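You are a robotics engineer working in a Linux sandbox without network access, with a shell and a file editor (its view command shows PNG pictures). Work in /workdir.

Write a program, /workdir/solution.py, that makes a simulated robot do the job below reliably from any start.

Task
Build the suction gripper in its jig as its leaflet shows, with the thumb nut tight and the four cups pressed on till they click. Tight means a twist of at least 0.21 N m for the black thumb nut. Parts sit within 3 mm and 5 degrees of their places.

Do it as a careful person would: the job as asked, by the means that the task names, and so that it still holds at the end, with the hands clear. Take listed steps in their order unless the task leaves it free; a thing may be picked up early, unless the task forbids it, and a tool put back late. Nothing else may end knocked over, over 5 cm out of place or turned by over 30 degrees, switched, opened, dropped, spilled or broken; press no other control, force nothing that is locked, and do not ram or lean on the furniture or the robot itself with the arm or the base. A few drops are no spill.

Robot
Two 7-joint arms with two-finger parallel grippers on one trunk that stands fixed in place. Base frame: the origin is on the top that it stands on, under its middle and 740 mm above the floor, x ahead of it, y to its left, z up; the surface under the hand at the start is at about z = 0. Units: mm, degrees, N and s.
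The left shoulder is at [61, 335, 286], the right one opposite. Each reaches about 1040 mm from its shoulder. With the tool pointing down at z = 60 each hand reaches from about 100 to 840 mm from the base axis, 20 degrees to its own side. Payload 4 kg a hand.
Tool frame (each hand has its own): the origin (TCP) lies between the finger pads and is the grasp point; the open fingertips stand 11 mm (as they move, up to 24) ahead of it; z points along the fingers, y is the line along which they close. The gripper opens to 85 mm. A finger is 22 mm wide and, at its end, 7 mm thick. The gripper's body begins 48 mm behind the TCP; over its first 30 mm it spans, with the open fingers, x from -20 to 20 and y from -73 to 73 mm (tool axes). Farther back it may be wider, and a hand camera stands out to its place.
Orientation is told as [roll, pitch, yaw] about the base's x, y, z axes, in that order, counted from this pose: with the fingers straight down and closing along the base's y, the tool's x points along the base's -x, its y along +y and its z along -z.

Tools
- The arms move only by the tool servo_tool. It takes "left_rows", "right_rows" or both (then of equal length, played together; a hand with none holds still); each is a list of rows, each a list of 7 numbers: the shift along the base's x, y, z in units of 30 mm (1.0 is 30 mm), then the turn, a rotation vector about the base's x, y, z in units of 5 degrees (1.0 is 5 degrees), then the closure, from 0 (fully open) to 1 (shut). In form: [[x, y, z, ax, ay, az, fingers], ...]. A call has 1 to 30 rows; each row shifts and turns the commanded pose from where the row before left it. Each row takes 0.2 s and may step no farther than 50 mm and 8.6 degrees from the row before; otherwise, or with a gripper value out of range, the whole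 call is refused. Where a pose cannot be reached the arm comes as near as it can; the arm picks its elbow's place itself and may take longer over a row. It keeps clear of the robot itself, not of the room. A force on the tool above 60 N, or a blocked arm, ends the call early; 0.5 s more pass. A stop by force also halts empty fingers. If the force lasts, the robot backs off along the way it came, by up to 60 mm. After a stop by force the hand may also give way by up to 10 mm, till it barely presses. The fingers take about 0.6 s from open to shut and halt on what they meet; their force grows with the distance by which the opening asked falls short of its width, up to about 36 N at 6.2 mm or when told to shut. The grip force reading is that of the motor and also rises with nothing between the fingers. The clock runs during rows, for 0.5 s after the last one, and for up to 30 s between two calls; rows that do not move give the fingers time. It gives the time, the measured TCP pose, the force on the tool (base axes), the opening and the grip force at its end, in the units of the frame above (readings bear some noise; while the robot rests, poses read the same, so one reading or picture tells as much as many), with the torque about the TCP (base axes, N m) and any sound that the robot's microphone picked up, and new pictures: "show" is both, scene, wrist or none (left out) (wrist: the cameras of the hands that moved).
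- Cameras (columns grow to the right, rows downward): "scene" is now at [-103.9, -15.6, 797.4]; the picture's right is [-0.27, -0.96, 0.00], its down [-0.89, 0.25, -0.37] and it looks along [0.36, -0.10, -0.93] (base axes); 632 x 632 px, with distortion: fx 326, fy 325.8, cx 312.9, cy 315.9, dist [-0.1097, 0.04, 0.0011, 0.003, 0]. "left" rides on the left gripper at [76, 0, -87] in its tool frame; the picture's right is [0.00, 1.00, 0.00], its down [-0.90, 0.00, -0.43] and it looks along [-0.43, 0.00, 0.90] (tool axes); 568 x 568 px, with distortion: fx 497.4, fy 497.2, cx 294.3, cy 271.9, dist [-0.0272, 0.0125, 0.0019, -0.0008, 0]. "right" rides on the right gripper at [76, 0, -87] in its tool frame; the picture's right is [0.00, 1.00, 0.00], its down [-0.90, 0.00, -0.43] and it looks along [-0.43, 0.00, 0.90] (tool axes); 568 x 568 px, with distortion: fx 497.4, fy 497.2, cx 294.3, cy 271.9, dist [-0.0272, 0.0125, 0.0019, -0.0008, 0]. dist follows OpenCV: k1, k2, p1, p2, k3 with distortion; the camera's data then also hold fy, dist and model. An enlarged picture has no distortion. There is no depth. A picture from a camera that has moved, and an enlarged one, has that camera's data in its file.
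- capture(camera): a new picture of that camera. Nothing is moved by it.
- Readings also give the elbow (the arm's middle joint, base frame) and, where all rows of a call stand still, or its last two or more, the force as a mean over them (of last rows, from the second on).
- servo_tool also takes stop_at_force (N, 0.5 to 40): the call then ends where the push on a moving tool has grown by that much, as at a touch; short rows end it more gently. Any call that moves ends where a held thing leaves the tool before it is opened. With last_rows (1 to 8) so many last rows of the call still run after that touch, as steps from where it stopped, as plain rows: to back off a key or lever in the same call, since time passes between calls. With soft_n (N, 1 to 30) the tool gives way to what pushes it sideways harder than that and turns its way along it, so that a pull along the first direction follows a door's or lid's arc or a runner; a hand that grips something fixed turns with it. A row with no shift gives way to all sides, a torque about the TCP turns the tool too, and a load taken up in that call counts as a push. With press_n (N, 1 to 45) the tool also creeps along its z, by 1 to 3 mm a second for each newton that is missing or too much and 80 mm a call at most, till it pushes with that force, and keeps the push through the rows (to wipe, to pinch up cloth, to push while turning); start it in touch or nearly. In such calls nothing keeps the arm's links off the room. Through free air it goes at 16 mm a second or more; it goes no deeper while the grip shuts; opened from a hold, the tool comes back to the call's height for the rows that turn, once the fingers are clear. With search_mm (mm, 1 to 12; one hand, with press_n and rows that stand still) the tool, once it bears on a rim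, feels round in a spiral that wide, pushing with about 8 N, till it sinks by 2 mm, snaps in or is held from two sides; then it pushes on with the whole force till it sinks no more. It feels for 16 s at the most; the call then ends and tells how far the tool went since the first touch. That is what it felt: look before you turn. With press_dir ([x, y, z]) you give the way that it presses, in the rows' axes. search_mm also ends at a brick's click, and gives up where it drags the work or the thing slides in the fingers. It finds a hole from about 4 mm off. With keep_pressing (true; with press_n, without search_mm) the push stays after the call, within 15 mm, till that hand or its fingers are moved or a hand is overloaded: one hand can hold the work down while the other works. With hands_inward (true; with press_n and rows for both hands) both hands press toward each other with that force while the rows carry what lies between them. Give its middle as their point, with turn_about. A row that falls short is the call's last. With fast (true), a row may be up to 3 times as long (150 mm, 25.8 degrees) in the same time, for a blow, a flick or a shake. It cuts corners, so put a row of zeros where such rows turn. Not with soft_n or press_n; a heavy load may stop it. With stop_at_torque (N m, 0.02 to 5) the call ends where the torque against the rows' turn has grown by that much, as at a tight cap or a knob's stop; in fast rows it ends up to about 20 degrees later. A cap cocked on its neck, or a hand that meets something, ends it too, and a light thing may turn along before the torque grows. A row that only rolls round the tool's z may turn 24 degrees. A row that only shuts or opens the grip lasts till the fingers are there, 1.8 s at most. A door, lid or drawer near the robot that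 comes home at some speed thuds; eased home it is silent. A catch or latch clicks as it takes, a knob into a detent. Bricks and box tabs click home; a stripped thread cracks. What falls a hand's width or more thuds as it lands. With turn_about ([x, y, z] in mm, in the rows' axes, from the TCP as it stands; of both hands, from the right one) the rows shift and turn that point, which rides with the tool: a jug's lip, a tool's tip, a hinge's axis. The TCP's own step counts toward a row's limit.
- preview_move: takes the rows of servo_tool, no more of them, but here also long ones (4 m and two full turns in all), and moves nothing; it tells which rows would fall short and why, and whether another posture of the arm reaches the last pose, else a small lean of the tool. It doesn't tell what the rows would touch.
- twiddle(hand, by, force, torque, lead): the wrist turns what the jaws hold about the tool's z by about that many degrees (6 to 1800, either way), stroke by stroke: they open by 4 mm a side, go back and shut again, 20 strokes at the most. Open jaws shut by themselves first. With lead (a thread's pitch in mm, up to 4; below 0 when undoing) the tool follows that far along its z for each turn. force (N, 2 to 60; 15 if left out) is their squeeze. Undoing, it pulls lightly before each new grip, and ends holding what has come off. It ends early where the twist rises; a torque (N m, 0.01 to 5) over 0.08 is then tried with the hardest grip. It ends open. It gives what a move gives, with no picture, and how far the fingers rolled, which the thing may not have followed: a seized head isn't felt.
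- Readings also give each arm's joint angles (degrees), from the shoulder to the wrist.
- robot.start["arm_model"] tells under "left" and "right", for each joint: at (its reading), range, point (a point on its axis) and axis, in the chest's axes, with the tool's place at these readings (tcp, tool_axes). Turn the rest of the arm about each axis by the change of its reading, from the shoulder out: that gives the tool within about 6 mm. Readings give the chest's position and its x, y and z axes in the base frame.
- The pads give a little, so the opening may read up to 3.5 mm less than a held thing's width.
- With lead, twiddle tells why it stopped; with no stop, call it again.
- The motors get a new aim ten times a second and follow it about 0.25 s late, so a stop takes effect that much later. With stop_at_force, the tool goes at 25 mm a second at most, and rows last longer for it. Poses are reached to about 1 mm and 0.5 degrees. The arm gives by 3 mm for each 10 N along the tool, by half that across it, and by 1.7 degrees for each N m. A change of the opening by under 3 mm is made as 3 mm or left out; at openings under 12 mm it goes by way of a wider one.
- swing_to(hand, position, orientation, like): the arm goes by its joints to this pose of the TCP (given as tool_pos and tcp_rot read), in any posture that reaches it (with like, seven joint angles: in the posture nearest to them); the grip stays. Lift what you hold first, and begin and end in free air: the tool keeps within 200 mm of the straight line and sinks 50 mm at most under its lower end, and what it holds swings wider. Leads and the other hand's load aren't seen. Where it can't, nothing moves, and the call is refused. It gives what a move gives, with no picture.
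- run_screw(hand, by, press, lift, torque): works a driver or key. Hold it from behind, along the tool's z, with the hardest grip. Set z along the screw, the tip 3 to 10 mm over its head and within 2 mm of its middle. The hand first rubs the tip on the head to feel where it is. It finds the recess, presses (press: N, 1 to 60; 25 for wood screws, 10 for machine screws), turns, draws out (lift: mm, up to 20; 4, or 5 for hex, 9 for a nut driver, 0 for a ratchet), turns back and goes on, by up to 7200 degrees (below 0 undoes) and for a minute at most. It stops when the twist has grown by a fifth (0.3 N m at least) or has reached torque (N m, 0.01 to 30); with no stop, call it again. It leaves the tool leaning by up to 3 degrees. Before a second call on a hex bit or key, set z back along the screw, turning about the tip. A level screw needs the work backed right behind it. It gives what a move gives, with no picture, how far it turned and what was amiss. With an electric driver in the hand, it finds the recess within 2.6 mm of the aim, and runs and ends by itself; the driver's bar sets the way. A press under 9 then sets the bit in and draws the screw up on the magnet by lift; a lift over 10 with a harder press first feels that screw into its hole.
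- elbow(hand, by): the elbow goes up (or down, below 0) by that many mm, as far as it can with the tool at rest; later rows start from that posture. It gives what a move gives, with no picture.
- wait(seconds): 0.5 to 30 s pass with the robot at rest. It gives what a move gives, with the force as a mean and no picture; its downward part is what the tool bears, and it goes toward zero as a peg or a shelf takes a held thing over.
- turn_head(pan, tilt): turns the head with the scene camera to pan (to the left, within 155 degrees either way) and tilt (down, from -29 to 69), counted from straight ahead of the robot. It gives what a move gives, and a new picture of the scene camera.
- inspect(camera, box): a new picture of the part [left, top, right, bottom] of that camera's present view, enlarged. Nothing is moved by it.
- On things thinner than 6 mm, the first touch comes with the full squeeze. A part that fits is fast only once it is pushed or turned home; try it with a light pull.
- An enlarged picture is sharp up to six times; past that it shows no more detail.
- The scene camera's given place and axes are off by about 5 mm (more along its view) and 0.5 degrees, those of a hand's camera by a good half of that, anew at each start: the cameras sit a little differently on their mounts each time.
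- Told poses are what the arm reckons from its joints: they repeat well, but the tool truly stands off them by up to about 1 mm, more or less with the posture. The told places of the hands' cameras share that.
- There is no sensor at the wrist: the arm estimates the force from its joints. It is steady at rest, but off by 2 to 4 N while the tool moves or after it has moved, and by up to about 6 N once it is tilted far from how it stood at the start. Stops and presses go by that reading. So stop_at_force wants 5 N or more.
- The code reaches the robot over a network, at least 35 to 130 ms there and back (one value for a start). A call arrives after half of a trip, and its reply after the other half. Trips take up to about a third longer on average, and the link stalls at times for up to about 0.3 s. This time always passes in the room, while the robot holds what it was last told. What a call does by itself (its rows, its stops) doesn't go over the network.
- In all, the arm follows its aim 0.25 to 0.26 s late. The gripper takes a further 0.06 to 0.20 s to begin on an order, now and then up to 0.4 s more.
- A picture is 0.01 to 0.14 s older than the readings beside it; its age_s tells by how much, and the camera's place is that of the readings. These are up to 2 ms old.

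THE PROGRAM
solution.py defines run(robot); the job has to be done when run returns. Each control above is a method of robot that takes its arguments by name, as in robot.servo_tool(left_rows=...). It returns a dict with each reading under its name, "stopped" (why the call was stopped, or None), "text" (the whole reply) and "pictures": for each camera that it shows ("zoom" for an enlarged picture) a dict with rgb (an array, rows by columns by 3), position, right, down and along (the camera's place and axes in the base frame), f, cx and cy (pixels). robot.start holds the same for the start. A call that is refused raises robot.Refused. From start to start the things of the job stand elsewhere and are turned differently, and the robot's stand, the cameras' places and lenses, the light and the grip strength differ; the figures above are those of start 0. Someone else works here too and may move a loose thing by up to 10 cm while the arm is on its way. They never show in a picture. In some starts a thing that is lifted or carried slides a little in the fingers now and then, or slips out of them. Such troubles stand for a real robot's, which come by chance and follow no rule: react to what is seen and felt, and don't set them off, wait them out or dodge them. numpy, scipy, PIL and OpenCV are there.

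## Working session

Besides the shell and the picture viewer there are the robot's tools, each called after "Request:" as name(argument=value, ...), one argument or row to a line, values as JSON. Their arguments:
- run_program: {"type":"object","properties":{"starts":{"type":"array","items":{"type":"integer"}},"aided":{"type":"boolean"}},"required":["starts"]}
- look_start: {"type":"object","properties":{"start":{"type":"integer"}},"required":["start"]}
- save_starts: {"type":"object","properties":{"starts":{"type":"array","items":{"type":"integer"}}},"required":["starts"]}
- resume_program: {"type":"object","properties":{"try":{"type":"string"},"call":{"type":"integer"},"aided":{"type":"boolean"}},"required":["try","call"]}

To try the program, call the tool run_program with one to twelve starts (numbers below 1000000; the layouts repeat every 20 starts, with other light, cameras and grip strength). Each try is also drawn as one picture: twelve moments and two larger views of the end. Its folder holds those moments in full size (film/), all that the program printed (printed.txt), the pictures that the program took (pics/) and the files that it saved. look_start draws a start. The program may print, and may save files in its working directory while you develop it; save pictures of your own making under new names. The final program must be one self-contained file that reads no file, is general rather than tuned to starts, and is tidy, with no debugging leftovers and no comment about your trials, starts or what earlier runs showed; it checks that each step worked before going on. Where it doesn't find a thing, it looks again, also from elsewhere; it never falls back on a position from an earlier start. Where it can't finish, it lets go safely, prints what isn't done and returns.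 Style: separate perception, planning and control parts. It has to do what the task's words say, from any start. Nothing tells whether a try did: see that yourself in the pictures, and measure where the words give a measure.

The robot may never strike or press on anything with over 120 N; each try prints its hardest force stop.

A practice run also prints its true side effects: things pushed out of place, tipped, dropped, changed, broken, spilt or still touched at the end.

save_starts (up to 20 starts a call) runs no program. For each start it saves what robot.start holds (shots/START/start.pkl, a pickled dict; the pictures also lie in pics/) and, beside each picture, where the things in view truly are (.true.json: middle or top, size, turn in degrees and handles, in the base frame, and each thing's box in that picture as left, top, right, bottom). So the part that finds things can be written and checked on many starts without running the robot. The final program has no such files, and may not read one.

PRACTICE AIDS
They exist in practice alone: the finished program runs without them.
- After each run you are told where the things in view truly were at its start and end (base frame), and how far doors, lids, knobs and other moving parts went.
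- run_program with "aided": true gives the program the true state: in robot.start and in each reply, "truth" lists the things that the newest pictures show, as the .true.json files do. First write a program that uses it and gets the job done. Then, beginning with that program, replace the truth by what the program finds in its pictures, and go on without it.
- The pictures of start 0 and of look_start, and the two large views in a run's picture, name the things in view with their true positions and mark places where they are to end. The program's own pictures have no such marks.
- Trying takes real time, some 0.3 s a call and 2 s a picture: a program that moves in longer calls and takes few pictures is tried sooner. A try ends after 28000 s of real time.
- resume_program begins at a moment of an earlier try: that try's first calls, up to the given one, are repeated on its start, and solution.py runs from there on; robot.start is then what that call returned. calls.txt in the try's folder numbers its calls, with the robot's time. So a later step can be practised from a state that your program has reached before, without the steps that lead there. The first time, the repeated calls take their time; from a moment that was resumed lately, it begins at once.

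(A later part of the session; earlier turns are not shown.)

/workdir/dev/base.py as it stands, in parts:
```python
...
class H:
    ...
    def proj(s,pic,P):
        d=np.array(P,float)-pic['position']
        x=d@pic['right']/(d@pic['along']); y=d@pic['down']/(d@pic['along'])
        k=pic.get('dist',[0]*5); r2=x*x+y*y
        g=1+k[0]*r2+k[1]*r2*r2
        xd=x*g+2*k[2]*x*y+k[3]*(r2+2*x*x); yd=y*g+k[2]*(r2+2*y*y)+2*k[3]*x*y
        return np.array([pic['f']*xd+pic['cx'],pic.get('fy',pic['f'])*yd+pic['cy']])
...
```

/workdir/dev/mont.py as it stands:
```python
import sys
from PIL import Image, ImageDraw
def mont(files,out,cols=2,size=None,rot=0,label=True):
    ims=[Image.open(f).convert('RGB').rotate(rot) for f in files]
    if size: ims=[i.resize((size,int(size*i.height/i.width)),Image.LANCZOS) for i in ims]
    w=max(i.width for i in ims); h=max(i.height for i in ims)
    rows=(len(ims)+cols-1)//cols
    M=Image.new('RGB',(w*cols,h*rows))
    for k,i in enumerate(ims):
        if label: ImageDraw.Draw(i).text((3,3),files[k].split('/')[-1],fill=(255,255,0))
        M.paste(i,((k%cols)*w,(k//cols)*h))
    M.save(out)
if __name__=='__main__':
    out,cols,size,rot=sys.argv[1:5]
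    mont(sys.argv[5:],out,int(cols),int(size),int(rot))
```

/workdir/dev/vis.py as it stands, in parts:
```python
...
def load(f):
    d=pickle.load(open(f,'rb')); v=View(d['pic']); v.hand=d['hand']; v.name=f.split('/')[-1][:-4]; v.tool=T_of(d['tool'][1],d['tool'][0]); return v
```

Request:
run_program(
  starts=[17],
  aided=true,
)

```text
start 17: the program ran to its end; ended at 52 s after 282 calls; force stops 0; side effects: none; picture: runs/006_start17/film.png
truly, at the start (base frame, mm): gripper hub middle [318.0, 217.0, 31.0], turned 73.0 degrees; brass cup holder middle [125.0, -262.0, 23.0], turned 14.0 degrees; brass cup holder middle [243.0, -203.0, 23.0], turned -6.0 degrees; brass cup holder middle [335.0, -255.0, 23.0], turned 149.0 degrees; brass cup holder middle [415.0, -147.0, 23.0], turned -44.0 degrees; long blue arm middle [66.0, 144.0, 7.0], turned 62.0 degrees; short black arm middle [180.0, 40.0, 7.0], turned 109.0 degrees; clamp disc middle [161.0, 140.0, 5.0], turned -3.0 degrees; black thumb nut middle [190.0, -66.0, 7.0], turned 75.0 degrees; red suction cup middle [458.0, 177.0, 15.0], turned 20.0 degrees; red suction cup middle [451.0, -89.0, 15.0], turned -136.0 degrees; red suction cup middle [164.0, -125.0, 15.0], turned 162.0 degrees; red suction cup middle [192.0, -296.0, 15.0], turned 3.0 degrees; gripper leaflet middle [627.0, -72.0, 133.0], turned -89.0 degrees; black top cover middle [405.0, -420.0, 9.0], turned 180.0 degrees; green light insert middle [305.0, -440.0, 16.0], turned 180.0 degrees
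truly, at the end (base frame, mm): gripper hub middle [318.0, 217.0, 31.0], turned 73.0 degrees; brass cup holder middle [125.0, -262.0, 23.0], turned 14.0 degrees; brass cup holder middle [243.0, -203.0, 23.0], turned -6.0 degrees; brass cup holder middle [335.0, -255.0, 23.0], turned 149.0 degrees; brass cup holder middle [415.0, -147.0, 23.0], turned -44.0 degrees; long blue arm middle [66.0, 144.0, 7.0], turned 62.0 degrees; short black arm middle [180.0, 40.0, 7.0], turned 109.0 degrees; clamp disc middle [161.0, 140.0, 5.0], turned -3.0 degrees; black thumb nut middle [190.0, -66.0, 7.0], turned 75.0 degrees; red suction cup middle [458.0, 177.0, 15.0], turned 20.0 degrees; red suction cup middle [451.0, -89.0, 15.0], turned -136.0 degrees; red suction cup middle [164.0, -125.0, 15.0], turned 162.0 degrees; red suction cup middle [192.0, -296.0, 15.0], turned 3.0 degrees; gripper leaflet middle [627.0, -72.0, 133.0], turned -89.0 degrees
{'name': 'gripper hub', 'centre': [318.0, 217.0, 31.0], 'size': [56.0, 42.0, 61.0], 'yaw': 73.0, 'tilt': 0, 'foot_top_z': [0.0, 61.0]}
left (116, -253) bbooooobboo
left (97, -238) obboooobboo
left (125, -262) bbooooobboo
left (146, -288) booooobbooo
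left (185, -408) oooojjjjjjj
left (192, -298) .oooo......
left (57, -191) .....o.....
left (57, -78) bb.bb....bb
left (91, 56) b..b..b....
left (88, 48) b..b.bb....
left (107, 72) ...........
left (66, 144) jjjjjjjjjjj
left (110, 200) jjjjjjjjjjj
left (236, -346) ...........
left (241, -402) jjjjjjjjjjj
time_s: 33.0
left_tool_pos: [331.4, 559.6, 329.7]
left_tcp_rot: [0.1, -0.1, 90.1]
left_contact_force: [-1.0, -0.1, 0.4]
left_torque: [-0.04, -0.11, -0.16]
left_grip_width: 85.3
left_grip_force: 0.1
left_joint angles: [-35.9, 6.4, 5.0, 95.5, -0.4, 78.1, 130.8]
left_elbow: [95.1, 362.2, 704.0]
right_tool_pos: [329.0, -600.2, 330.1]
right_tcp_rot: [0.2, 0.1, -90.0]
right_contact_force: [0.6, 1.3, 0.7]
right_torque: [-0.4, 0.13, -0.14]
right_grip_width: 85.3
right_grip_force: 0.1
right_joint angles: [-79.2, 14.0, -43.0, 90.2, 9.5, 79.5, 125.3]
right_elbow: [71.1, -426.8, 694.9]
left joints allow a turn about the tool's z of: [40.0, -310.0]
chest position: [0.0, 0.0, 285.7]
chest axes: [[1.0, 0.0, 0.0], [0.0, 1.0, 0.0], [0.0, 0.0, 1.0]]
head pan, tilt: [5.9, 62.8]
right (176, 337) ooooobb...b
right (173, 248) ..ooo......
right (110, 200) ...ooo.....
right (66, 144) ...........
right (107, 72) ...........
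right (91, 56) .b..b.....b
right (88, 48) .b..bb....b
right (57, -78) bb..b.bb...
right (195, 260) ...o.......
right (266, 286) ...........
```

```bash
cd /workdir; P=runs/006_start17/pics; ls $P/*.png; python3 dev/mont.py /tmp/a.png 3 560 0 $(ls $P/*zoom.png) $(ls $P/*scene.png | tail -2)
```

```text
runs/006_start17/pics/000_left.png
runs/006_start17/pics/000_right.png
runs/006_start17/pics/000_scene.png
runs/006_start17/pics/001_zoom.png
runs/006_start17/pics/005_scene.png
runs/006_start17/pics/178_scene.png
```

View /tmp/a.png

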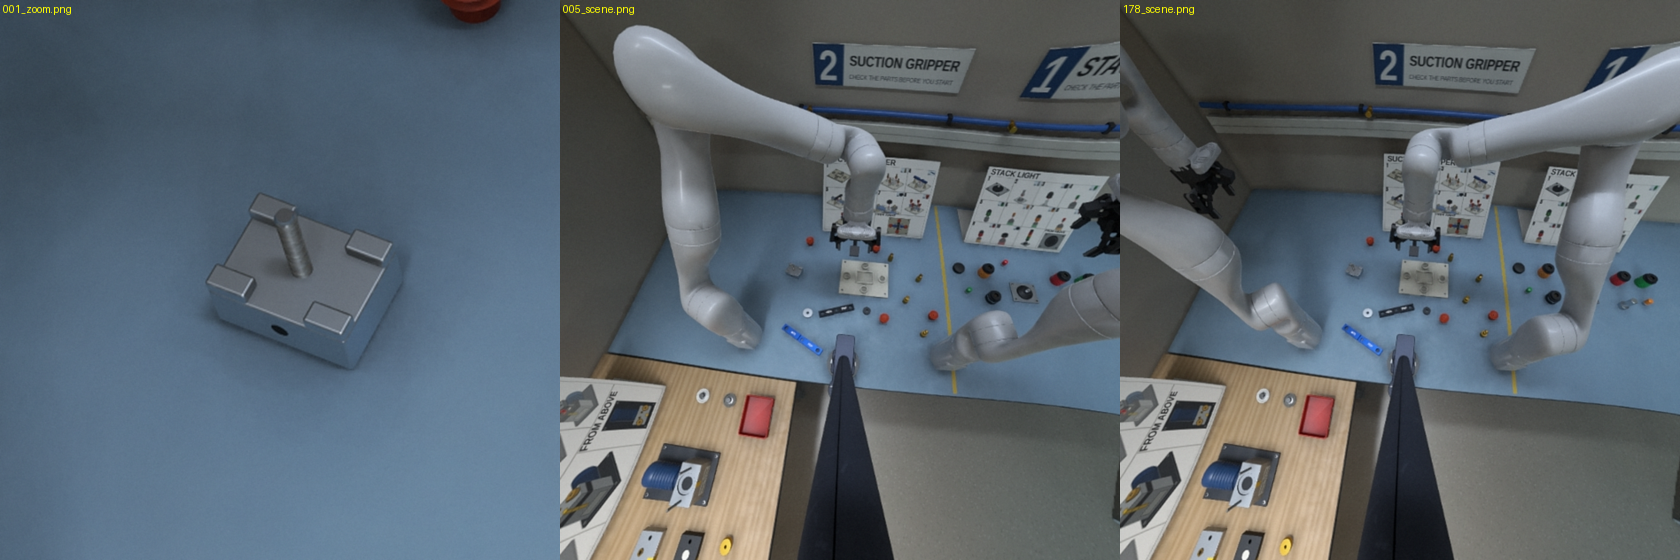

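```bash
mkdir -p /workdir/src; cd /workdir; cat > src/00_head.py <<'EOF'
"""Builds the suction gripper in its jig.

The file has five parts: geometry (poses and the shapes of the kit), perception
(pictures to poses), planning (grasps and paths), control (one arm) and the job.
Units are mm, degrees and N; a pose is a 4 x 4 matrix in the base frame.
"""
import math
from dataclasses import dataclass, field

import cv2
import numpy as np
from numpy.linalg import inv, norm
from scipy.ndimage import gaussian_filter1d
from scipy.optimize import least_squares
from scipy.spatial.transform import Rotation

# =============================================================================
# Geometry
# =============================================================================

UP = np.array([0.0, 0.0, 1.0])


def shift(x=0.0, y=0.0, z=0.0):
    pose = np.eye(4)
    pose[:3, 3] = x, y, z
    return pose


def turn(x=0.0, y=0.0, z=0.0):
    """The pose of a rotation vector."""
    pose = np.eye(4)
    pose[:3, :3] = Rotation.from_rotvec([x, y, z], degrees=True).as_matrix()
    return pose


def twist(six):
    return shift(*six[:3]) @ turn(*six[3:])


def flat(x, y, yaw=0.0, z=0.0):
    return shift(x, y, z) @ turn(z=yaw)


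def apply(pose, points):
    return np.asarray(points, float) @ pose[:3, :3].T + pose[:3, 3]


def rotation_vector(pose):
    return Rotation.from_matrix(pose[:3, :3]).as_rotvec(degrees=True)


def heading(pose):
    """The yaw of a pose whose y axis is about level."""
    return math.degrees(math.atan2(-pose[0, 1], pose[1, 1]))


def angle_between(a, b):
    return math.degrees(math.atan2(norm(np.cross(a, b)), np.dot(a, b)))


def wrap(angle, period=360.0):
    return (angle + period / 2) % period - period / 2


def raised(pose, height):
    return shift(z=height) @ pose


def grid(*axes):
    return np.stack(np.meshgrid(*axes, indexing="ij"), -1).reshape(-1, len(axes))


def span(half, step):
    count = int(half / step)
    return np.arange(-count, count + 1) * step


TOOL_DOWN = turn(y=180.0)


def tool_pose(position, yaw=0.0, pitch=0.0):
    """A tool pose; at yaw 0 the camera is on the robot's side, a pitch over 0 lowers it."""
    return flat(position[0], position[1], yaw, position[2]) @ turn(y=-pitch) @ TOOL_DOWN

EOF
cat > dev/collect.py <<'EOF'
def run(robot):
    rng=np.random.default_rng(int(abs(robot.start['left_tool_pos'][0])*10))
    st=dict(robot.start); out=dict(pics=[],joints=[st['left_joint angles'],st['right_joint angles']])
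    def pose(h): return shift(*st[h+'_tool_pos'])@np.block([[Rotation.from_euler('xyz',st[h+'_tcp_rot'],degrees=True).as_matrix(),np.zeros((3,1))],[np.zeros(3),1]])@TOOL_DOWN
    yaw={'left':0.,'right':0.}; pit={'left':0.,'right':0.}
    def go(h,p,y,pitch=0,g=0):
        A=pose(h); y0=yaw[h]; n=int(max(norm(np.array(p)-A[:3,3])/45,math.hypot(y-y0,pitch-pit[h])/8))+1; rows=[]; p0=A[:3,3].copy()
        for k in range(1,n+1):
            B=tool_pose(p0+(np.array(p)-p0)*k/n,y0+(y-y0)*k/n,pit[h]+(pitch-pit[h])*k/n)
            rows.append(list((B[:3,3]-A[:3,3])/30)+list(rotation_vector(B@inv(A))/5)+[g]); A=B
        rows+=[[0]*6+[g]]*2
        for i in range(0,len(rows),30): st.update(robot.servo_tool(**{h+'_rows':rows[i:i+30]}))
        yaw[h]=y; pit[h]=pitch
        if norm(pose(h)[:3,3]-p)>3: print('short',h,p,y,pose(h)[:3,3])
    truth={}
    def snap(cam,box,tag):
        r=robot.inspect(camera=cam,box=box)
        for t in r['truth']: truth[t['name'],tuple(t['centre'])]=t
        out['pics'].append(dict(tag=tag,cam=cam,pic=r['pictures']['zoom'],tool=pose(cam) if cam!='scene' else None,width=st.get(cam+'_grip_width')))
    def park(h):
        s=1 if h=='left' else -1
        go(h,[330,s*580,370],s*90)
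    for h,s in (('left',1),('right',-1)):
        park(h); print(st[h+'_joint angles'])
        if abs(st[h+'_joint angles'][2])>25:
            t=st['time_s']; st.update(robot.swing_to(hand=h,position=[330,s*580,370],orientation=[0,0,s*90],like=[-42,8,0,88,0,84,132])); print('->',st[h+'_joint angles'],st['time_s']-t)
    r=robot.turn_head(pan=0,tilt=62); pic=r['pictures']['scene']; out['scene']=pic
    for t in r['truth']: truth[t['name'],tuple(t['centre'])]=t
    hh=H(robot)
    for y0,y1 in ((-130,520),(-500,150)):
        u=np.array([hh.proj(pic,[x,y,0]) for x in (20,600) for y in (y0,y1)]); c=(u.min(0)+u.max(0))/2; w=(u.max(0)-u.min(0)).max()/2
        snap('scene',[int(c[0]-w),int(c[1]-w),int(c[0]+w),int(c[1]+w)],'survey')
    T=list(truth.values())
    cov=[t for t in T if t['name']=='black top cover'][0]['centre']; J=np.array([cov[0]-85,cov[1]+370,0]); out['jig']=J
    for h,s in (('left',1),('right',-1)):
        for y in (0,70,140):
            go(h,J+[0,0,175]+35*np.array([math.cos(math.radians(s*y)),math.sin(math.radians(s*y)),0])*-1,s*y); snap(h,[0,0,568,568],'jig')
        for t in T:
            c=np.array(t['centre'],float)
            if t['name'].split()[-1] not in ('hub','holder','arm','disc','nut','cup'): continue
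            d=math.hypot(c[0]-60,c[1]-s*330); do=math.hypot(c[0]-60,c[1]+s*330)
            if d<270 or (do>270 and do<d) or do<170 or d>690 or (t['name'].split()[-1] in('holder','cup') and rng.random()<.5): continue
            az=math.degrees(math.atan2(c[1]-s*330,c[0]-60)); y=az+s*rng.uniform(25,100 if c[0]>400 else 200)
            if c[0]<120: y=az+s*90
            go(h,[c[0]+rng.normal()*8,c[1]+rng.normal()*8,125],y,g=.45); snap(h,[0,0,568,568],'look')
            go(h,[J[0],J[1],150],y,g=.45)
        park(h); print(h,st[h+'_joint angles'])
    out['truth']=list(truth.values())
    pickle.dump(out,open('data.pkl','wb'))
EOF
cat dev/base.py src/00_head.py dev/collect.py > solution.py
```

```text
(no output)
```

Request:
run_program(
  starts=[100,104,106,119],
  aided=true,
)

```text
start 100: the program crashed; ended at 13 s after 6 calls; force stops 0; side effects: none; picture: runs/007_start100/film.png
truly, at the start (base frame, mm): gripper hub middle [468.0, -165.0, 31.0], turned -107.0 degrees; brass cup holder middle [256.0, 26.0, 23.0], turned -175.0 degrees; brass cup holder middle [354.0, -268.0, 23.0], turned -106.0 degrees; brass cup holder middle [489.0, -51.0, 23.0], turned -120.0 degrees; brass cup holder middle [288.0, -236.0, 23.0], turned 142.0 degrees; long blue arm middle [395.0, 145.0, 7.0], turned -51.0 degrees; short black arm middle [452.0, 29.0, 7.0], turned 169.0 degrees; clamp disc middle [248.0, 118.0, 5.0], turned -147.0 degrees; black thumb nut middle [236.0, -346.0, 7.0], turned 35.0 degrees; red suction cup middle [209.0, -77.0, 15.0], turned -112.0 degrees; red suction cup middle [436.0, -251.0, 15.0], turned 61.0 degrees; red suction cup middle [371.0, -410.0, 15.0], turned 11.0 degrees; red suction cup middle [184.0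, -181.0, 15.0], turned 141.0 degrees; gripper leaflet middle [634.0, -100.0, 133.0], turned -90.0 degrees; black top cover middle [405.0, -470.0, 9.0], turned 180.0 degrees; green light insert middle [305.0, -490.0, 16.0], turned 180.0 degrees
truly, at the end (base frame, mm): gripper hub middle [468.0, -165.0, 31.0], turned -107.0 degrees; brass cup holder middle [256.0, 26.0, 23.0], turned -175.0 degrees; brass cup holder middle [354.0, -268.0, 23.0], turned -106.0 degrees; brass cup holder middle [489.0, -51.0, 23.0], turned -120.0 degrees; brass cup holder middle [288.0, -236.0, 23.0], turned 142.0 degrees; long blue arm middle [395.0, 145.0, 7.0], turned -51.0 degrees; short black arm middle [452.0, 29.0, 7.0], turned 169.0 degrees; clamp disc middle [248.0, 118.0, 5.0], turned -147.0 degrees; black thumb nut middle [236.0, -346.0, 7.0], turned 35.0 degrees; red suction cup middle [209.0, -77.0, 15.0], turned -112.0 degrees; red suction cup middle [436.0, -251.0, 15.0], turned 61.0 degrees; red suction cup middle [371.0, -410.0, 15.0], turned 11.0 degrees; red suction cup middle [184.0, -181.0, 15.0], turned 141.0 degrees; orange lens middle [395.0, -570.0, 26.0], turned 180.0 degrees; black terminal base middle [285.0, -580.0, 21.0], turned 180.0 degrees; green light insert middle [305.0, -490.0, 16.0], turned 180.0 degrees
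[-35.1, 7.2, 9.3, 87.1, -1.1, 85.7, 134.3]
[-97.3, 23.4, -80.4, 85.5, 23.0, 90.3, 107.9]
-> [-43.0, 7.6, -0.1, 86.7, 0.3, 85.9, 133.0] 4.3999999999999995
Traceback (most recent call last):
  File "solution.py", line 167, in run
    cov=[t for t in T if t['name']=='black top cover'][0]['centre']; J=np.array([cov[0]-85,cov[1]+370,0]); out['jig']=J
        ~~~~~~~~~~~~~~~~~~~~~~~~~~~~~~~~~~~~~~~~~~~~~~^^^
IndexError: list index out of range

start 104: the program crashed; ended at 11 s after 6 calls; force stops 0; side effects: none; picture: runs/007_start104/film.png
truly, at the start (base frame, mm): gripper hub middle [481.0, 130.0, 31.0], turned -57.0 degrees; brass cup holder middle [291.0, -274.0, 23.0], turned -133.0 degrees; brass cup holder middle [301.0, -342.0, 23.0], turned -113.0 degrees; brass cup holder middle [336.0, -231.0, 23.0], turned 74.0 degrees; brass cup holder middle [454.0, -249.0, 23.0], turned -92.0 degrees; long blue arm middle [273.0, 154.0, 7.0], turned -78.0 degrees; short black arm middle [389.0, 185.0, 7.0], turned 98.0 degrees; clamp disc middle [487.0, -153.0, 5.0], turned -24.0 degrees; black thumb nut middle [116.0, -253.0, 7.0], turned 153.0 degrees; red suction cup middle [201.0, 149.0, 15.0], turned 108.0 degrees; red suction cup middle [158.0, -20.0, 15.0], turned 174.0 degrees; red suction cup middle [485.0, 0.0, 15.0], turned 78.0 degrees; red suction cup middle [225.0, -231.0, 15.0], turned 71.0 degrees; gripper leaflet middle [634.0, -50.0, 133.0], turned -90.0 degrees; black top cover middle [405.0, -420.0, 9.0], turned 180.0 degrees; green light insert middle [305.0, -440.0, 16.0], turned 180.0 degrees
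truly, at the end (base frame, mm): gripper hub middle [481.0, 130.0, 31.0], turned -57.0 degrees; brass cup holder middle [291.0, -274.0, 23.0], turned -133.0 degrees; brass cup holder middle [301.0, -342.0, 23.0], turned -113.0 degrees; brass cup holder middle [336.0, -231.0, 23.0], turned 74.0 degrees; brass cup holder middle [454.0, -249.0, 23.0], turned -92.0 degrees; long blue arm middle [273.0, 154.0, 7.0], turned -78.0 degrees; short black arm middle [389.0, 185.0, 7.0], turned 98.0 degrees; clamp disc middle [487.0, -153.0, 5.0], turned -24.0 degrees; black thumb nut middle [116.0, -253.0, 7.0], turned 153.0 degrees; red suction cup middle [201.0, 149.0, 15.0], turned 108.0 degrees; red suction cup middle [158.0, -20.0, 15.0], turned 174.0 degrees; red suction cup middle [485.0, 0.0, 15.0], turned 78.0 degrees; red suction cup middle [225.0, -231.0, 15.0], turned 71.0 degrees; orange lens middle [395.0, -520.0, 26.0], turned 180.0 degrees; black terminal base middle [285.0, -530.0, 21.0], turned 180.0 degrees; red light insert middle [445.0, -610.0, 16.0], turned 180.0 degrees
[-76.8, 10.7, -41.2, 85.9, 7.0, 86.0, 125.6]
-> [-43.8, 7.6, -0.7, 86.7, -0.1, 85.7, 133.0] 2.6999999999999997
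[-45.4, 7.6, -2.6, 86.7, 0.1, 85.8, 133.0]
Traceback (most recent call last):
  File "solution.py", line 167, in run
    cov=[t for t in T if t['name']=='black top cover'][0]['centre']; J=np.array([cov[0]-85,cov[1]+370,0]); out['jig']=J
        ~~~~~~~~~~~~~~~~~~~~~~~~~~~~~~~~~~~~~~~~~~~~~~^^^
IndexError: list index out of range

start 106: the program crashed; ended at 13 s after 6 calls; force stops 0; side effects: none; picture: runs/007_start106/film.png
truly, at the start (base frame, mm): gripper hub middle [91.0, 56.0, 31.0], turned -174.0 degrees; brass cup holder middle [300.0, -354.0, 23.0], turned -113.0 degrees; brass cup holder middle [149.0, -116.0, 23.0], turned 19.0 degrees; brass cup holder middle [351.0, -377.0, 23.0], turned 177.0 degrees; brass cup holder middle [346.0, -269.0, 23.0], turned 175.0 degrees; long blue arm middle [171.0, 205.0, 7.0], turned -43.0 degrees; short black arm middle [433.0, -114.0, 7.0], turned -83.0 degrees; clamp disc middle [472.0, 138.0, 5.0], turned -36.0 degrees; black thumb nut middle [391.0, -233.0, 7.0], turned -23.0 degrees; red suction cup middle [336.0, 253.0, 15.0], turned 180.0 degrees; red suction cup middle [200.0, 31.0, 15.0], turned -122.0 degrees; red suction cup middle [125.0, -237.0, 15.0], turned 49.0 degrees; red suction cup middle [187.0, -57.0, 15.0], turned -18.0 degrees; black top cover middle [405.0, -420.0, 9.0], turned 180.0 degrees; gripper leaflet middle [634.0, -50.0, 133.0], turned -90.0 degrees; green light insert middle [305.0, -440.0, 16.0], turned 180.0 degrees
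truly, at the end (base frame, mm): gripper hub middle [91.0, 56.0, 31.0], turned -174.0 degrees; brass cup holder middle [300.0, -354.0, 23.0], turned -113.0 degrees; brass cup holder middle [149.0, -116.0, 23.0], turned 19.0 degrees; brass cup holder middle [351.0, -377.0, 23.0], turned 177.0 degrees; brass cup holder middle [346.0, -269.0, 23.0], turned 175.0 degrees; long blue arm middle [171.0, 205.0, 7.0], turned -43.0 degrees; short black arm middle [433.0, -114.0, 7.0], turned -83.0 degrees; clamp disc middle [472.0, 138.0, 5.0], turned -36.0 degrees; black thumb nut middle [391.0, -233.0, 7.0], turned -23.0 degrees; red suction cup middle [336.0, 253.0, 15.0], turned 180.0 degrees; red suction cup middle [200.0, 31.0, 15.0], turned -122.0 degrees; red suction cup middle [125.0, -237.0, 15.0], turned 49.0 degrees; red suction cup middle [187.0, -57.0, 15.0], turned -18.0 degrees; orange lens middle [395.0, -520.0, 26.0], turned 180.0 degrees; black terminal base middle [285.0, -530.0, 21.0], turned 180.0 degrees; red light insert middle [445.0, -610.0, 16.0], turned 180.0 degrees
[-45.3, 7.4, -2.4, 87.0, 0.1, 85.6, 132.9]
[-97.9, 26.8, -85.8, 85.2, 26.8, 92.2, 104.0]
-> [-43.2, 7.5, -0.2, 86.9, 0.0, 85.8, 133.1] 4.6000000000000005
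Traceback (most recent call last):
  File "solution.py", line 167, in run
    cov=[t for t in T if t['name']=='black top cover'][0]['centre']; J=np.array([cov[0]-85,cov[1]+370,0]); out['jig']=J
        ~~~~~~~~~~~~~~~~~~~~~~~~~~~~~~~~~~~~~~~~~~~~~~^^^
IndexError: list index out of range

start 119: the program crashed; ended at 28 s after 7 calls; force stops 0; side effects: none; picture: runs/007_start119/film.png
truly, at the start (base frame, mm): gripper hub middle [305.0, 309.0, 31.0], turned 130.0 degrees; brass cup holder middle [291.0, 10.0, 23.0], turned -25.0 degrees; brass cup holder middle [199.0, -28.0, 23.0], turned 170.0 degrees; brass cup holder middle [201.0, -155.0, 23.0], turned 143.0 degrees; brass cup holder middle [185.0, 81.0, 23.0], turned 59.0 degrees; long blue arm middle [340.0, 414.0, 7.0], turned -3.0 degrees; short black arm middle [457.0, 370.0, 7.0], turned 99.0 degrees; black thumb nut middle [462.0, 108.0, 7.0], turned -146.0 degrees; red suction cup middle [473.0, 203.0, 15.0], turned 168.0 degrees; red suction cup middle [390.0, 1.0, 15.0], turned -161.0 degrees; red suction cup middle [242.0, -85.0, 15.0], turned 132.0 degrees; red suction cup middle [422.0, -134.0, 15.0], turned 109.0 degrees; gripper leaflet middle [634.0, 150.0, 133.0], turned -90.0 degrees; black top cover middle [405.0, -220.0, 9.0], turned -180.0 degrees; green light insert middle [305.0, -240.0, 16.0], turned -180.0 degrees; orange lens middle [395.0, -320.0, 26.0], turned -180.0 degrees
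truly, at the end (base frame, mm): gripper hub middle [305.0, 309.0, 31.0], turned 130.0 degrees; brass cup holder middle [291.0, 10.0, 23.0], turned -25.0 degrees; brass cup holder middle [199.0, -28.0, 23.0], turned 170.0 degrees; brass cup holder middle [201.0, -155.0, 23.0], turned 143.0 degrees; brass cup holder middle [185.0, 81.0, 23.0], turned 59.0 degrees; long blue arm middle [340.0, 414.0, 7.0], turned -3.0 degrees; short black arm middle [457.0, 370.0, 7.0], turned 99.0 degrees; black thumb nut middle [462.0, 108.0, 7.0], turned -146.0 degrees; red suction cup middle [473.0, 203.0, 15.0], turned 168.0 degrees; red suction cup middle [390.0, 1.0, 15.0], turned -161.0 degrees; red suction cup middle [242.0, -85.0, 15.0], turned 132.0 degrees; red suction cup middle [422.0, -134.0, 15.0], turned 109.0 degrees; red light insert middle [445.0, -410.0, 16.0], turned -180.0 degrees; stack light leaflet middle [634.0, -470.0, 133.0], turned -90.0 degrees; orange lens middle [395.0, -320.0, 26.0], turned -180.0 degrees; black terminal base middle [285.0, -330.0, 21.0], turned -180.0 degrees
[12.9, 43.4, 114.8, 88.8, -41.1, 107.5, -175.0]
-> [-41.7, 7.3, 1.9, 87.0, -0.6, 85.7, 133.3] 16.3
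[-2.5, 8.5, 48.3, 88.2, -6.4, 86.0, 141.0]
-> [-40.9, 7.5, 2.8, 86.8, -0.6, 85.9, 133.8] 2.8999999999999986
Traceback (most recent call last):
  File "solution.py", line 167, in run
    cov=[t for t in T if t['name']=='black top cover'][0]['centre']; J=np.array([cov[0]-85,cov[1]+370,0]); out['jig']=J
        ~~~~~~~~~~~~~~~~~~~~~~~~~~~~~~~~~~~~~~~~~~~~~~^^^
IndexError: list index out of range
```

```bash
cd /workdir; ls runs
```

```text
002_start0
003_start0
004_start0
005_start0
006_start17
007_start100
007_start104
007_start106
007_start119
```

```bash
cd /workdir; python3 - <<'EOF'
s=open('dev/collect.py').read()
s=s.replace("    truth={}\n","    truth={(t['name'],tuple(t['centre'])):t for t in robot.start['truth']}\n")
s=s.replace("cov=[t for t in T if t['name']=='black top cover'][0]['centre']; J=np.array([cov[0]-85,cov[1]+370,0])","cov=[t for t in T if t['name']=='orange lens'][0]['centre']; J=np.array([cov[0]-75,cov[1]+470,0])")
s=s.replace("        park(h); print(st[h+'_joint angles'])","        if st[h+'_joint angles'][6]<0: yaw[h]=360.*s\n        park(h)")
s=s.replace("r=robot.turn_head(pan=0,tilt=62); pic=r['pictures']['scene']; out['scene']=pic","r=robot.turn_head(pan=0,tilt=62); pic=r['pictures']['scene']; out['scene']=pic; r=robot.capture(camera='scene')")
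s=s.replace("print('->',st[h+'_joint angles'],st['time_s']-t)","")
s=s.replace("cov=[t for t in T if t['name']=='orange lens'][0]['centre']; J=np.array([cov[0]-75,cov[1]+470,0])","o={'orange lens':(-75,470),'black top cover':(-85,370),'green light insert':(15,390),'black terminal base':(35,480)}; t=[t for t in T if t['name'] in o][0]; J=np.array([*(np.array(t['centre'][:2])+o[t['name']]),0])")
open('dev/collect.py','w').write(s)
EOF
cat dev/base.py src/00_head.py dev/collect.py > solution.py
```

```text
(no output)
```

Request:
run_program(
  starts=[104,106,119,112,109,117],
  aided=true,
)

```text
start 104: the program ran to its end; ended at 80 s after 45 calls; force stops 0; side effects: none; picture: runs/008_start104/film.png
truly, at the start (base frame, mm): gripper hub middle [481.0, 130.0, 31.0], turned -57.0 degrees; brass cup holder middle [291.0, -274.0, 23.0], turned -133.0 degrees; brass cup holder middle [301.0, -342.0, 23.0], turned -113.0 degrees; brass cup holder middle [336.0, -231.0, 23.0], turned 74.0 degrees; brass cup holder middle [454.0, -249.0, 23.0], turned -92.0 degrees; long blue arm middle [273.0, 154.0, 7.0], turned -78.0 degrees; short black arm middle [389.0, 185.0, 7.0], turned 98.0 degrees; clamp disc middle [487.0, -153.0, 5.0], turned -24.0 degrees; black thumb nut middle [116.0, -253.0, 7.0], turned 153.0 degrees; red suction cup middle [201.0, 149.0, 15.0], turned 108.0 degrees; red suction cup middle [158.0, -20.0, 15.0], turned 174.0 degrees; red suction cup middle [485.0, 0.0, 15.0], turned 78.0 degrees; red suction cup middle [225.0, -231.0, 15.0], turned 71.0 degrees; gripper leaflet middle [634.0, -50.0, 133.0], turned -90.0 degrees; black top cover middle [405.0, -420.0, 9.0], turned 180.0 degrees; green light insert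 middle [305.0, -440.0, 16.0], turned 180.0 degrees
truly, at the end (base frame, mm): gripper hub middle [481.0, 130.0, 31.0], turned -57.0 degrees; brass cup holder middle [291.0, -274.0, 23.0], turned -133.0 degrees; brass cup holder middle [301.0, -342.0, 23.0], turned -113.0 degrees; brass cup holder middle [336.0, -231.0, 23.0], turned 74.0 degrees; brass cup holder middle [454.0, -249.0, 23.0], turned -92.0 degrees; long blue arm middle [273.0, 154.0, 7.0], turned -78.0 degrees; short black arm middle [389.0, 185.0, 7.0], turned 98.0 degrees; clamp disc middle [487.0, -153.0, 5.0], turned -24.0 degrees; black thumb nut middle [116.0, -253.0, 7.0], turned 153.0 degrees; red suction cup middle [201.0, 149.0, 15.0], turned 108.0 degrees; red suction cup middle [158.0, -20.0, 15.0], turned 174.0 degrees; red suction cup middle [485.0, 0.0, 15.0], turned 78.0 degrees; red suction cup middle [225.0, -231.0, 15.0], turned 71.0 degrees; orange lens middle [395.0, -520.0, 26.0], turned 180.0 degrees; black terminal base middle [285.0, -530.0, 21.0], turned 180.0 degrees; red light insert middle [445.0, -610.0, 16.0], turned 180.0 degrees
left [-19.7, 7.6, 27.5, 87.4, -3.5, 86.0, 137.4]
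right [-46.5, 7.5, -4.1, 86.7, 0.5, 85.9, 132.4]

start 106: the program ran to its end; ended at 69 s after 39 calls; force stops 0; side effects: none; picture: runs/008_start106/film.png
truly, at the start (base frame, mm): gripper hub middle [91.0, 56.0, 31.0], turned -174.0 degrees; brass cup holder middle [300.0, -354.0, 23.0], turned -113.0 degrees; brass cup holder middle [149.0, -116.0, 23.0], turned 19.0 degrees; brass cup holder middle [351.0, -377.0, 23.0], turned 177.0 degrees; brass cup holder middle [346.0, -269.0, 23.0], turned 175.0 degrees; long blue arm middle [171.0, 205.0, 7.0], turned -43.0 degrees; short black arm middle [433.0, -114.0, 7.0], turned -83.0 degrees; clamp disc middle [472.0, 138.0, 5.0], turned -36.0 degrees; black thumb nut middle [391.0, -233.0, 7.0], turned -23.0 degrees; red suction cup middle [336.0, 253.0, 15.0], turned 180.0 degrees; red suction cup middle [200.0, 31.0, 15.0], turned -122.0 degrees; red suction cup middle [125.0, -237.0, 15.0], turned 49.0 degrees; red suction cup middle [187.0, -57.0, 15.0], turned -18.0 degrees; black top cover middle [405.0, -420.0, 9.0], turned 180.0 degrees; gripper leaflet middle [634.0, -50.0, 133.0], turned -90.0 degrees; green light insert middle [305.0, -440.0, 16.0], turned 180.0 degrees
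truly, at the end (base frame, mm): gripper hub middle [91.0, 56.0, 31.0], turned -174.0 degrees; brass cup holder middle [300.0, -354.0, 23.0], turned -113.0 degrees; brass cup holder middle [149.0, -116.0, 23.0], turned 19.0 degrees; brass cup holder middle [351.0, -377.0, 23.0], turned 177.0 degrees; brass cup holder middle [346.0, -269.0, 23.0], turned 175.0 degrees; long blue arm middle [171.0, 205.0, 7.0], turned -43.0 degrees; short black arm middle [433.0, -114.0, 7.0], turned -83.0 degrees; clamp disc middle [472.0, 138.0, 5.0], turned -36.0 degrees; black thumb nut middle [391.0, -233.0, 7.0], turned -23.0 degrees; red suction cup middle [336.0, 253.0, 15.0], turned 180.0 degrees; red suction cup middle [200.0, 31.0, 15.0], turned -122.0 degrees; red suction cup middle [125.0, -237.0, 15.0], turned 49.0 degrees; red suction cup middle [187.0, -57.0, 15.0], turned -18.0 degrees; orange lens middle [395.0, -520.0, 26.0], turned 180.0 degrees; black terminal base middle [285.0, -530.0, 21.0], turned 180.0 degrees; red light insert middle [445.0, -610.0, 16.0], turned 180.0 degrees
left [-35.3, 7.1, 9.4, 87.2, -1.4, 85.8, 134.6]
right [-30.5, 7.2, 14.7, 87.3, -1.8, 85.7, 135.0]

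start 119: the program ran to its end; ended at 79 s after 43 calls; force stops 0; side effects: none; picture: runs/008_start119/film.png
truly, at the start (base frame, mm): gripper hub middle [305.0, 309.0, 31.0], turned 130.0 degrees; brass cup holder middle [291.0, 10.0, 23.0], turned -25.0 degrees; brass cup holder middle [199.0, -28.0, 23.0], turned 170.0 degrees; brass cup holder middle [201.0, -155.0, 23.0], turned 143.0 degrees; brass cup holder middle [185.0, 81.0, 23.0], turned 59.0 degrees; long blue arm middle [340.0, 414.0, 7.0], turned -3.0 degrees; short black arm middle [457.0, 370.0, 7.0], turned 99.0 degrees; black thumb nut middle [462.0, 108.0, 7.0], turned -146.0 degrees; red suction cup middle [473.0, 203.0, 15.0], turned 168.0 degrees; red suction cup middle [390.0, 1.0, 15.0], turned -161.0 degrees; red suction cup middle [242.0, -85.0, 15.0], turned 132.0 degrees; red suction cup middle [422.0, -134.0, 15.0], turned 109.0 degrees; gripper leaflet middle [634.0, 150.0, 133.0], turned -90.0 degrees; black top cover middle [405.0, -220.0, 9.0], turned -180.0 degrees; green light insert middle [305.0, -240.0, 16.0], turned -180.0 degrees; orange lens middle [395.0, -320.0, 26.0], turned -180.0 degrees
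truly, at the end (base frame, mm): gripper hub middle [305.0, 309.0, 31.0], turned 130.0 degrees; brass cup holder middle [291.0, 10.0, 23.0], turned -25.0 degrees; brass cup holder middle [199.0, -28.0, 23.0], turned 170.0 degrees; brass cup holder middle [201.0, -155.0, 23.0], turned 143.0 degrees; brass cup holder middle [185.0, 81.0, 23.0], turned 59.0 degrees; long blue arm middle [340.0, 414.0, 7.0], turned -3.0 degrees; short black arm middle [457.0, 370.0, 7.0], turned 99.0 degrees; black thumb nut middle [462.0, 108.0, 7.0], turned -146.0 degrees; red suction cup middle [473.0, 203.0, 15.0], turned 168.0 degrees; red suction cup middle [390.0, 1.0, 15.0], turned -161.0 degrees; red suction cup middle [242.0, -85.0, 15.0], turned 132.0 degrees; red suction cup middle [422.0, -134.0, 15.0], turned 109.0 degrees; red light insert middle [445.0, -410.0, 16.0], turned -180.0 degrees; stack light leaflet middle [634.0, -470.0, 133.0], turned -90.0 degrees; orange lens middle [395.0, -320.0, 26.0], turned -180.0 degrees; black terminal base middle [285.0, -330.0, 21.0], turned -180.0 degrees
left [-27.0, 7.4, 18.4, 87.3, -2.1, 85.9, 135.8]
right [-33.8, 7.6, 11.2, 86.9, -1.8, 85.9, 135.5]

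start 112: the program ran to its end; ended at 68 s after 39 calls; force stops 0; side effects: none; picture: runs/008_start112/film.png
truly, at the start (base frame, mm): gripper hub middle [141.0, -87.0, 31.0], turned -144.0 degrees; brass cup holder middle [165.0, -186.0, 23.0], turned 156.0 degrees; brass cup holder middle [404.0, -414.0, 23.0], turned -156.0 degrees; brass cup holder middle [365.0, 80.0, 23.0], turned -155.0 degrees; brass cup holder middle [209.0, -158.0, 23.0], turned -146.0 degrees; long blue arm middle [404.0, 17.0, 7.0], turned 3.0 degrees; short black arm middle [107.0, 72.0, 7.0], turned 70.0 degrees; clamp disc middle [458.0, -212.0, 5.0], turned 5.0 degrees; black thumb nut middle [293.0, -270.0, 7.0], turned -66.0 degrees; red suction cup middle [473.0, 150.0, 15.0], turned -45.0 degrees; red suction cup middle [219.0, -63.0, 15.0], turned -127.0 degrees; red suction cup middle [339.0, -394.0, 15.0], turned 136.0 degrees; red suction cup middle [529.0, -270.0, 15.0], turned -69.0 degrees; gripper leaflet middle [622.0, 2.0, 133.0], turned -90.0 degrees; black top cover middle [405.0, -470.0, 9.0], turned 180.0 degrees; green light insert middle [305.0, -490.0, 16.0], turned 180.0 degrees
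truly, at the end (base frame, mm): gripper hub middle [104.0, -163.0, 31.0], turned -144.0 degrees; brass cup holder middle [165.0, -186.0, 23.0], turned 156.0 degrees; brass cup holder middle [404.0, -414.0, 23.0], turned -156.0 degrees; brass cup holder middle [365.0, 80.0, 23.0], turned -155.0 degrees; brass cup holder middle [209.0, -158.0, 23.0], turned -146.0 degrees; long blue arm middle [404.0, 17.0, 7.0], turned 3.0 degrees; short black arm middle [107.0, 72.0, 7.0], turned 70.0 degrees; clamp disc middle [458.0, -212.0, 5.0], turned 5.0 degrees; black thumb nut middle [293.0, -270.0, 7.0], turned -66.0 degrees; red suction cup middle [473.0, 150.0, 15.0], turned -45.0 degrees; red suction cup middle [219.0, -63.0, 15.0], turned -127.0 degrees; red suction cup middle [339.0, -394.0, 15.0], turned 136.0 degrees; red suction cup middle [529.0, -270.0, 15.0], turned -69.0 degrees; orange lens middle [395.0, -570.0, 26.0], turned 180.0 degrees; black terminal base middle [285.0, -580.0, 21.0], turned 180.0 degrees; green light insert middle [305.0, -490.0, 16.0], turned 180.0 degrees
left [-21.3, 7.2, 25.6, 87.6, -3.4, 85.9, 137.0]
right [-40.1, 7.2, 3.4, 87.3, -0.7, 85.4, 134.1]

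start 109: the program ran to its end; ended at 84 s after 45 calls; force stops 0; side effects: none; picture: runs/008_start109/film.png
truly, at the start (base frame, mm): gripper hub middle [410.0, 86.0, 31.0], turned 159.0 degrees; brass cup holder middle [124.0, 85.0, 23.0], turned -173.0 degrees; brass cup holder middle [410.0, -25.0, 23.0], turned 150.0 degrees; brass cup holder middle [130.0, 22.0, 23.0], turned 54.0 degrees; brass cup holder middle [164.0, 93.0, 23.0], turned -59.0 degrees; long blue arm middle [279.0, 209.0, 7.0], turned -87.0 degrees; short black arm middle [343.0, 239.0, 7.0], turned 79.0 degrees; clamp disc middle [207.0, 209.0, 5.0], turned 7.0 degrees; black thumb nut middle [259.0, -157.0, 7.0], turned -80.0 degrees; red suction cup middle [418.0, -148.0, 15.0], turned 144.0 degrees; red suction cup middle [146.0, -126.0, 15.0], turned -61.0 degrees; red suction cup middle [136.0, -66.0, 15.0], turned -139.0 degrees; red suction cup middle [339.0, -243.0, 15.0], turned 85.0 degrees; gripper leaflet middle [562.0, 50.0, 133.0], turned -89.0 degrees; black top cover middle [355.0, -370.0, 9.0], turned 180.0 degrees; orange lens middle [345.0, -470.0, 26.0], turned 180.0 degrees
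truly, at the end (base frame, mm): gripper hub middle [410.0, 86.0, 31.0], turned 159.0 degrees; brass cup holder middle [124.0, 85.0, 23.0], turned -173.0 degrees; brass cup holder middle [410.0, -25.0, 23.0], turned 150.0 degrees; brass cup holder middle [130.0, 22.0, 23.0], turned 54.0 degrees; brass cup holder middle [164.0, 93.0, 23.0], turned -59.0 degrees; long blue arm middle [279.0, 209.0, 7.0], turned -87.0 degrees; short black arm middle [343.0, 239.0, 7.0], turned 79.0 degrees; clamp disc middle [207.0, 209.0, 5.0], turned 7.0 degrees; black thumb nut middle [259.0, -157.0, 7.0], turned -80.0 degrees; red suction cup middle [418.0, -148.0, 15.0], turned 144.0 degrees; red suction cup middle [146.0, -126.0, 15.0], turned -61.0 degrees; red suction cup middle [136.0, -66.0, 15.0], turned -139.0 degrees; red suction cup middle [339.0, -243.0, 15.0], turned 85.0 degrees; orange lens middle [345.0, -470.0, 26.0], turned 180.0 degrees; red light insert middle [395.0, -560.0, 16.0], turned 180.0 degrees; black terminal base middle [235.0, -480.0, 21.0], turned 180.0 degrees
left [-48.6, 7.7, -6.4, 86.8, 0.6, 85.5, 132.5]
right [-36.2, 7.2, 7.5, 87.0, -0.7, 85.9, 133.9]

start 117: the program ran to its end; ended at 73 s after 42 calls; force stops 0; side effects: none; picture: runs/008_start117/film.png
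truly, at the start (base frame, mm): gripper hub middle [318.0, 217.0, 31.0], turned 73.0 degrees; brass cup holder middle [125.0, -262.0, 23.0], turned 14.0 degrees; brass cup holder middle [243.0, -203.0, 23.0], turned -6.0 degrees; brass cup holder middle [335.0, -255.0, 23.0], turned 149.0 degrees; brass cup holder middle [415.0, -147.0, 23.0], turned -44.0 degrees; long blue arm middle [66.0, 144.0, 7.0], turned 62.0 degrees; short black arm middle [180.0, 40.0, 7.0], turned 109.0 degrees; clamp disc middle [161.0, 140.0, 5.0], turned -3.0 degrees; black thumb nut middle [190.0, -66.0, 7.0], turned 75.0 degrees; red suction cup middle [458.0, 177.0, 15.0], turned 20.0 degrees; red suction cup middle [451.0, -89.0, 15.0], turned -136.0 degrees; red suction cup middle [164.0, -125.0, 15.0], turned 162.0 degrees; red suction cup middle [192.0, -296.0, 15.0], turned 3.0 degrees; gripper leaflet middle [627.0, -72.0, 133.0], turned -89.0 degrees; black top cover middle [405.0, -420.0, 9.0], turned 180.0 degrees; green light insert middle [305.0, -440.0, 16.0], turned 180.0 degrees
truly, at the end (base frame, mm): gripper hub middle [318.0, 217.0, 31.0], turned 73.0 degrees; brass cup holder middle [125.0, -262.0, 23.0], turned 14.0 degrees; brass cup holder middle [243.0, -203.0, 23.0], turned -6.0 degrees; brass cup holder middle [335.0, -255.0, 23.0], turned 149.0 degrees; brass cup holder middle [415.0, -147.0, 23.0], turned -44.0 degrees; long blue arm middle [66.0, 144.0, 7.0], turned 62.0 degrees; short black arm middle [180.0, 40.0, 7.0], turned 109.0 degrees; clamp disc middle [161.0, 140.0, 5.0], turned -3.0 degrees; black thumb nut middle [190.0, -66.0, 7.0], turned 75.0 degrees; red suction cup middle [458.0, 177.0, 15.0], turned 20.0 degrees; red suction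 cup middle [451.0, -89.0, 15.0], turned -136.0 degrees; red suction cup middle [164.0, -125.0, 15.0], turned 162.0 degrees; red suction cup middle [192.0, -296.0, 15.0], turned 3.0 degrees; orange lens middle [395.0, -520.0, 26.0], turned 180.0 degrees; black terminal base middle [285.0, -530.0, 21.0], turned 180.0 degrees; red light insert middle [445.0, -610.0, 16.0], turned 180.0 degrees
left [-18.5, 7.3, 28.6, 87.7, -3.5, 85.8, 137.0]
right [-35.0, 7.4, 9.2, 87.0, -0.8, 85.8, 134.1]
```

```bash
cd /workdir; ls runs/008*/data.pkl
```

```text
runs/008_start104/data.pkl
runs/008_start106/data.pkl
runs/008_start109/data.pkl
runs/008_start112/data.pkl
runs/008_start117/data.pkl
runs/008_start119/data.pkl
```

```bash
cd /workdir; cat > dev/t_seg0.py <<'EOF'
import pickle,glob,cv2,numpy as np
rows=[]
for f in ['104','106','119']:
    d=pickle.load(open(f'/workdir/runs/008_start{f}/data.pkl','rb'))
    P=[p for p in d['pics'] if p['tag']=='survey']+[p for p in d['pics'] if p['tag']=='look'][:1]
    r=[]
    for p in P:
        r.append(cv2.resize(p['pic']['rgb'],(500,500),interpolation=cv2.INTER_AREA))
    rows.append(np.hstack(r))
cv2.imwrite('/tmp/a.png',np.vstack(rows)[...,::-1])
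for f in sorted(glob.glob('/workdir/runs/008*/data.pkl')):
    d=pickle.load(open(f,'rb')); s=f[-12:-9]
    for p in d['pics'][:1]+d['pics'][2:3]+d['pics'][-1:]:
        im=np.log(cv2.GaussianBlur(p['pic']['rgb'].astype(np.float32),(0,0),1.5)+4)
        a=im[...,0]-im[...,2]; b=im[...,1]-(im[...,0]+im[...,2])/2
        h,e=np.histogram(a,np.arange(-1,1,.04)); m=abs(a-e[h[:24].argmax()]-.02)<.12
        s+=f" | {p['cam']} {p['pic']['f']:.0f} a {np.percentile(a[m],[5,50,95]).round(2)} b {np.percentile(b[m],[5,50,95]).round(2)}"
    print(s,np.round(d['joints'][0][5:]),np.round(d['joints'][1][5:]))
EOF
python3 dev/t_seg0.py
```

```text
104 | scene 734 a [-0.32 -0.31 -0.24] b [-0.01  0.01  0.03] | left 490 a [-0.36 -0.35 -0.32] b [0.02 0.02 0.03] | right 490 a [-0.27 -0.25 -0.21] b [-0.    0.01  0.02] [ 82. 141.] [ 76. 142.]
106 | scene 735 a [-0.24 -0.23 -0.15] b [0.02 0.04 0.04] | left 490 a [-0.2  -0.18 -0.11] b [0.02 0.03 0.04] | right 490 a [-0.23 -0.21 -0.16] b [0.03 0.04 0.04] [ 66. 140.] [ 86. 135.]
109 | scene 732 a [-0.32 -0.3  -0.22] b [0.01 0.05 0.06] | left 490 a [-0.3  -0.28 -0.24] b [0.03 0.04 0.05] | right 490 a [-0.24 -0.22 -0.13] b [0.01 0.04 0.05] [ 74. 153.] [ 85. 140.]
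112 | scene 734 a [-0.37 -0.35 -0.3 ] b [-0.    0.02  0.03] | left 490 a [-0.47 -0.44 -0.4 ] b [0.03 0.03 0.04] | right 490 a [-0.41 -0.38 -0.35] b [0.03 0.03 0.04] [ 83. 146.] [ 86. 138.]
117 | scene 735 a [-0.23 -0.22 -0.16] b [0.01 0.03 0.04] | left 490 a [-0.26 -0.24 -0.21] b [0.03 0.03 0.04] | right 490 a [-0.26 -0.23 -0.16] b [0.03 0.04 0.05] [ 69. 142.] [ 84. 134.]
119 | scene 735 a [-0.37 -0.35 -0.29] b [-0.01  0.01  0.02] | left 490 a [-0.33 -0.31 -0.21] b [-0.    0.    0.01] | right 490 a [-0.34 -0.31 -0.22] b [-0.02  0.    0.01] [  77. -143.] [ 75. 133.]
```

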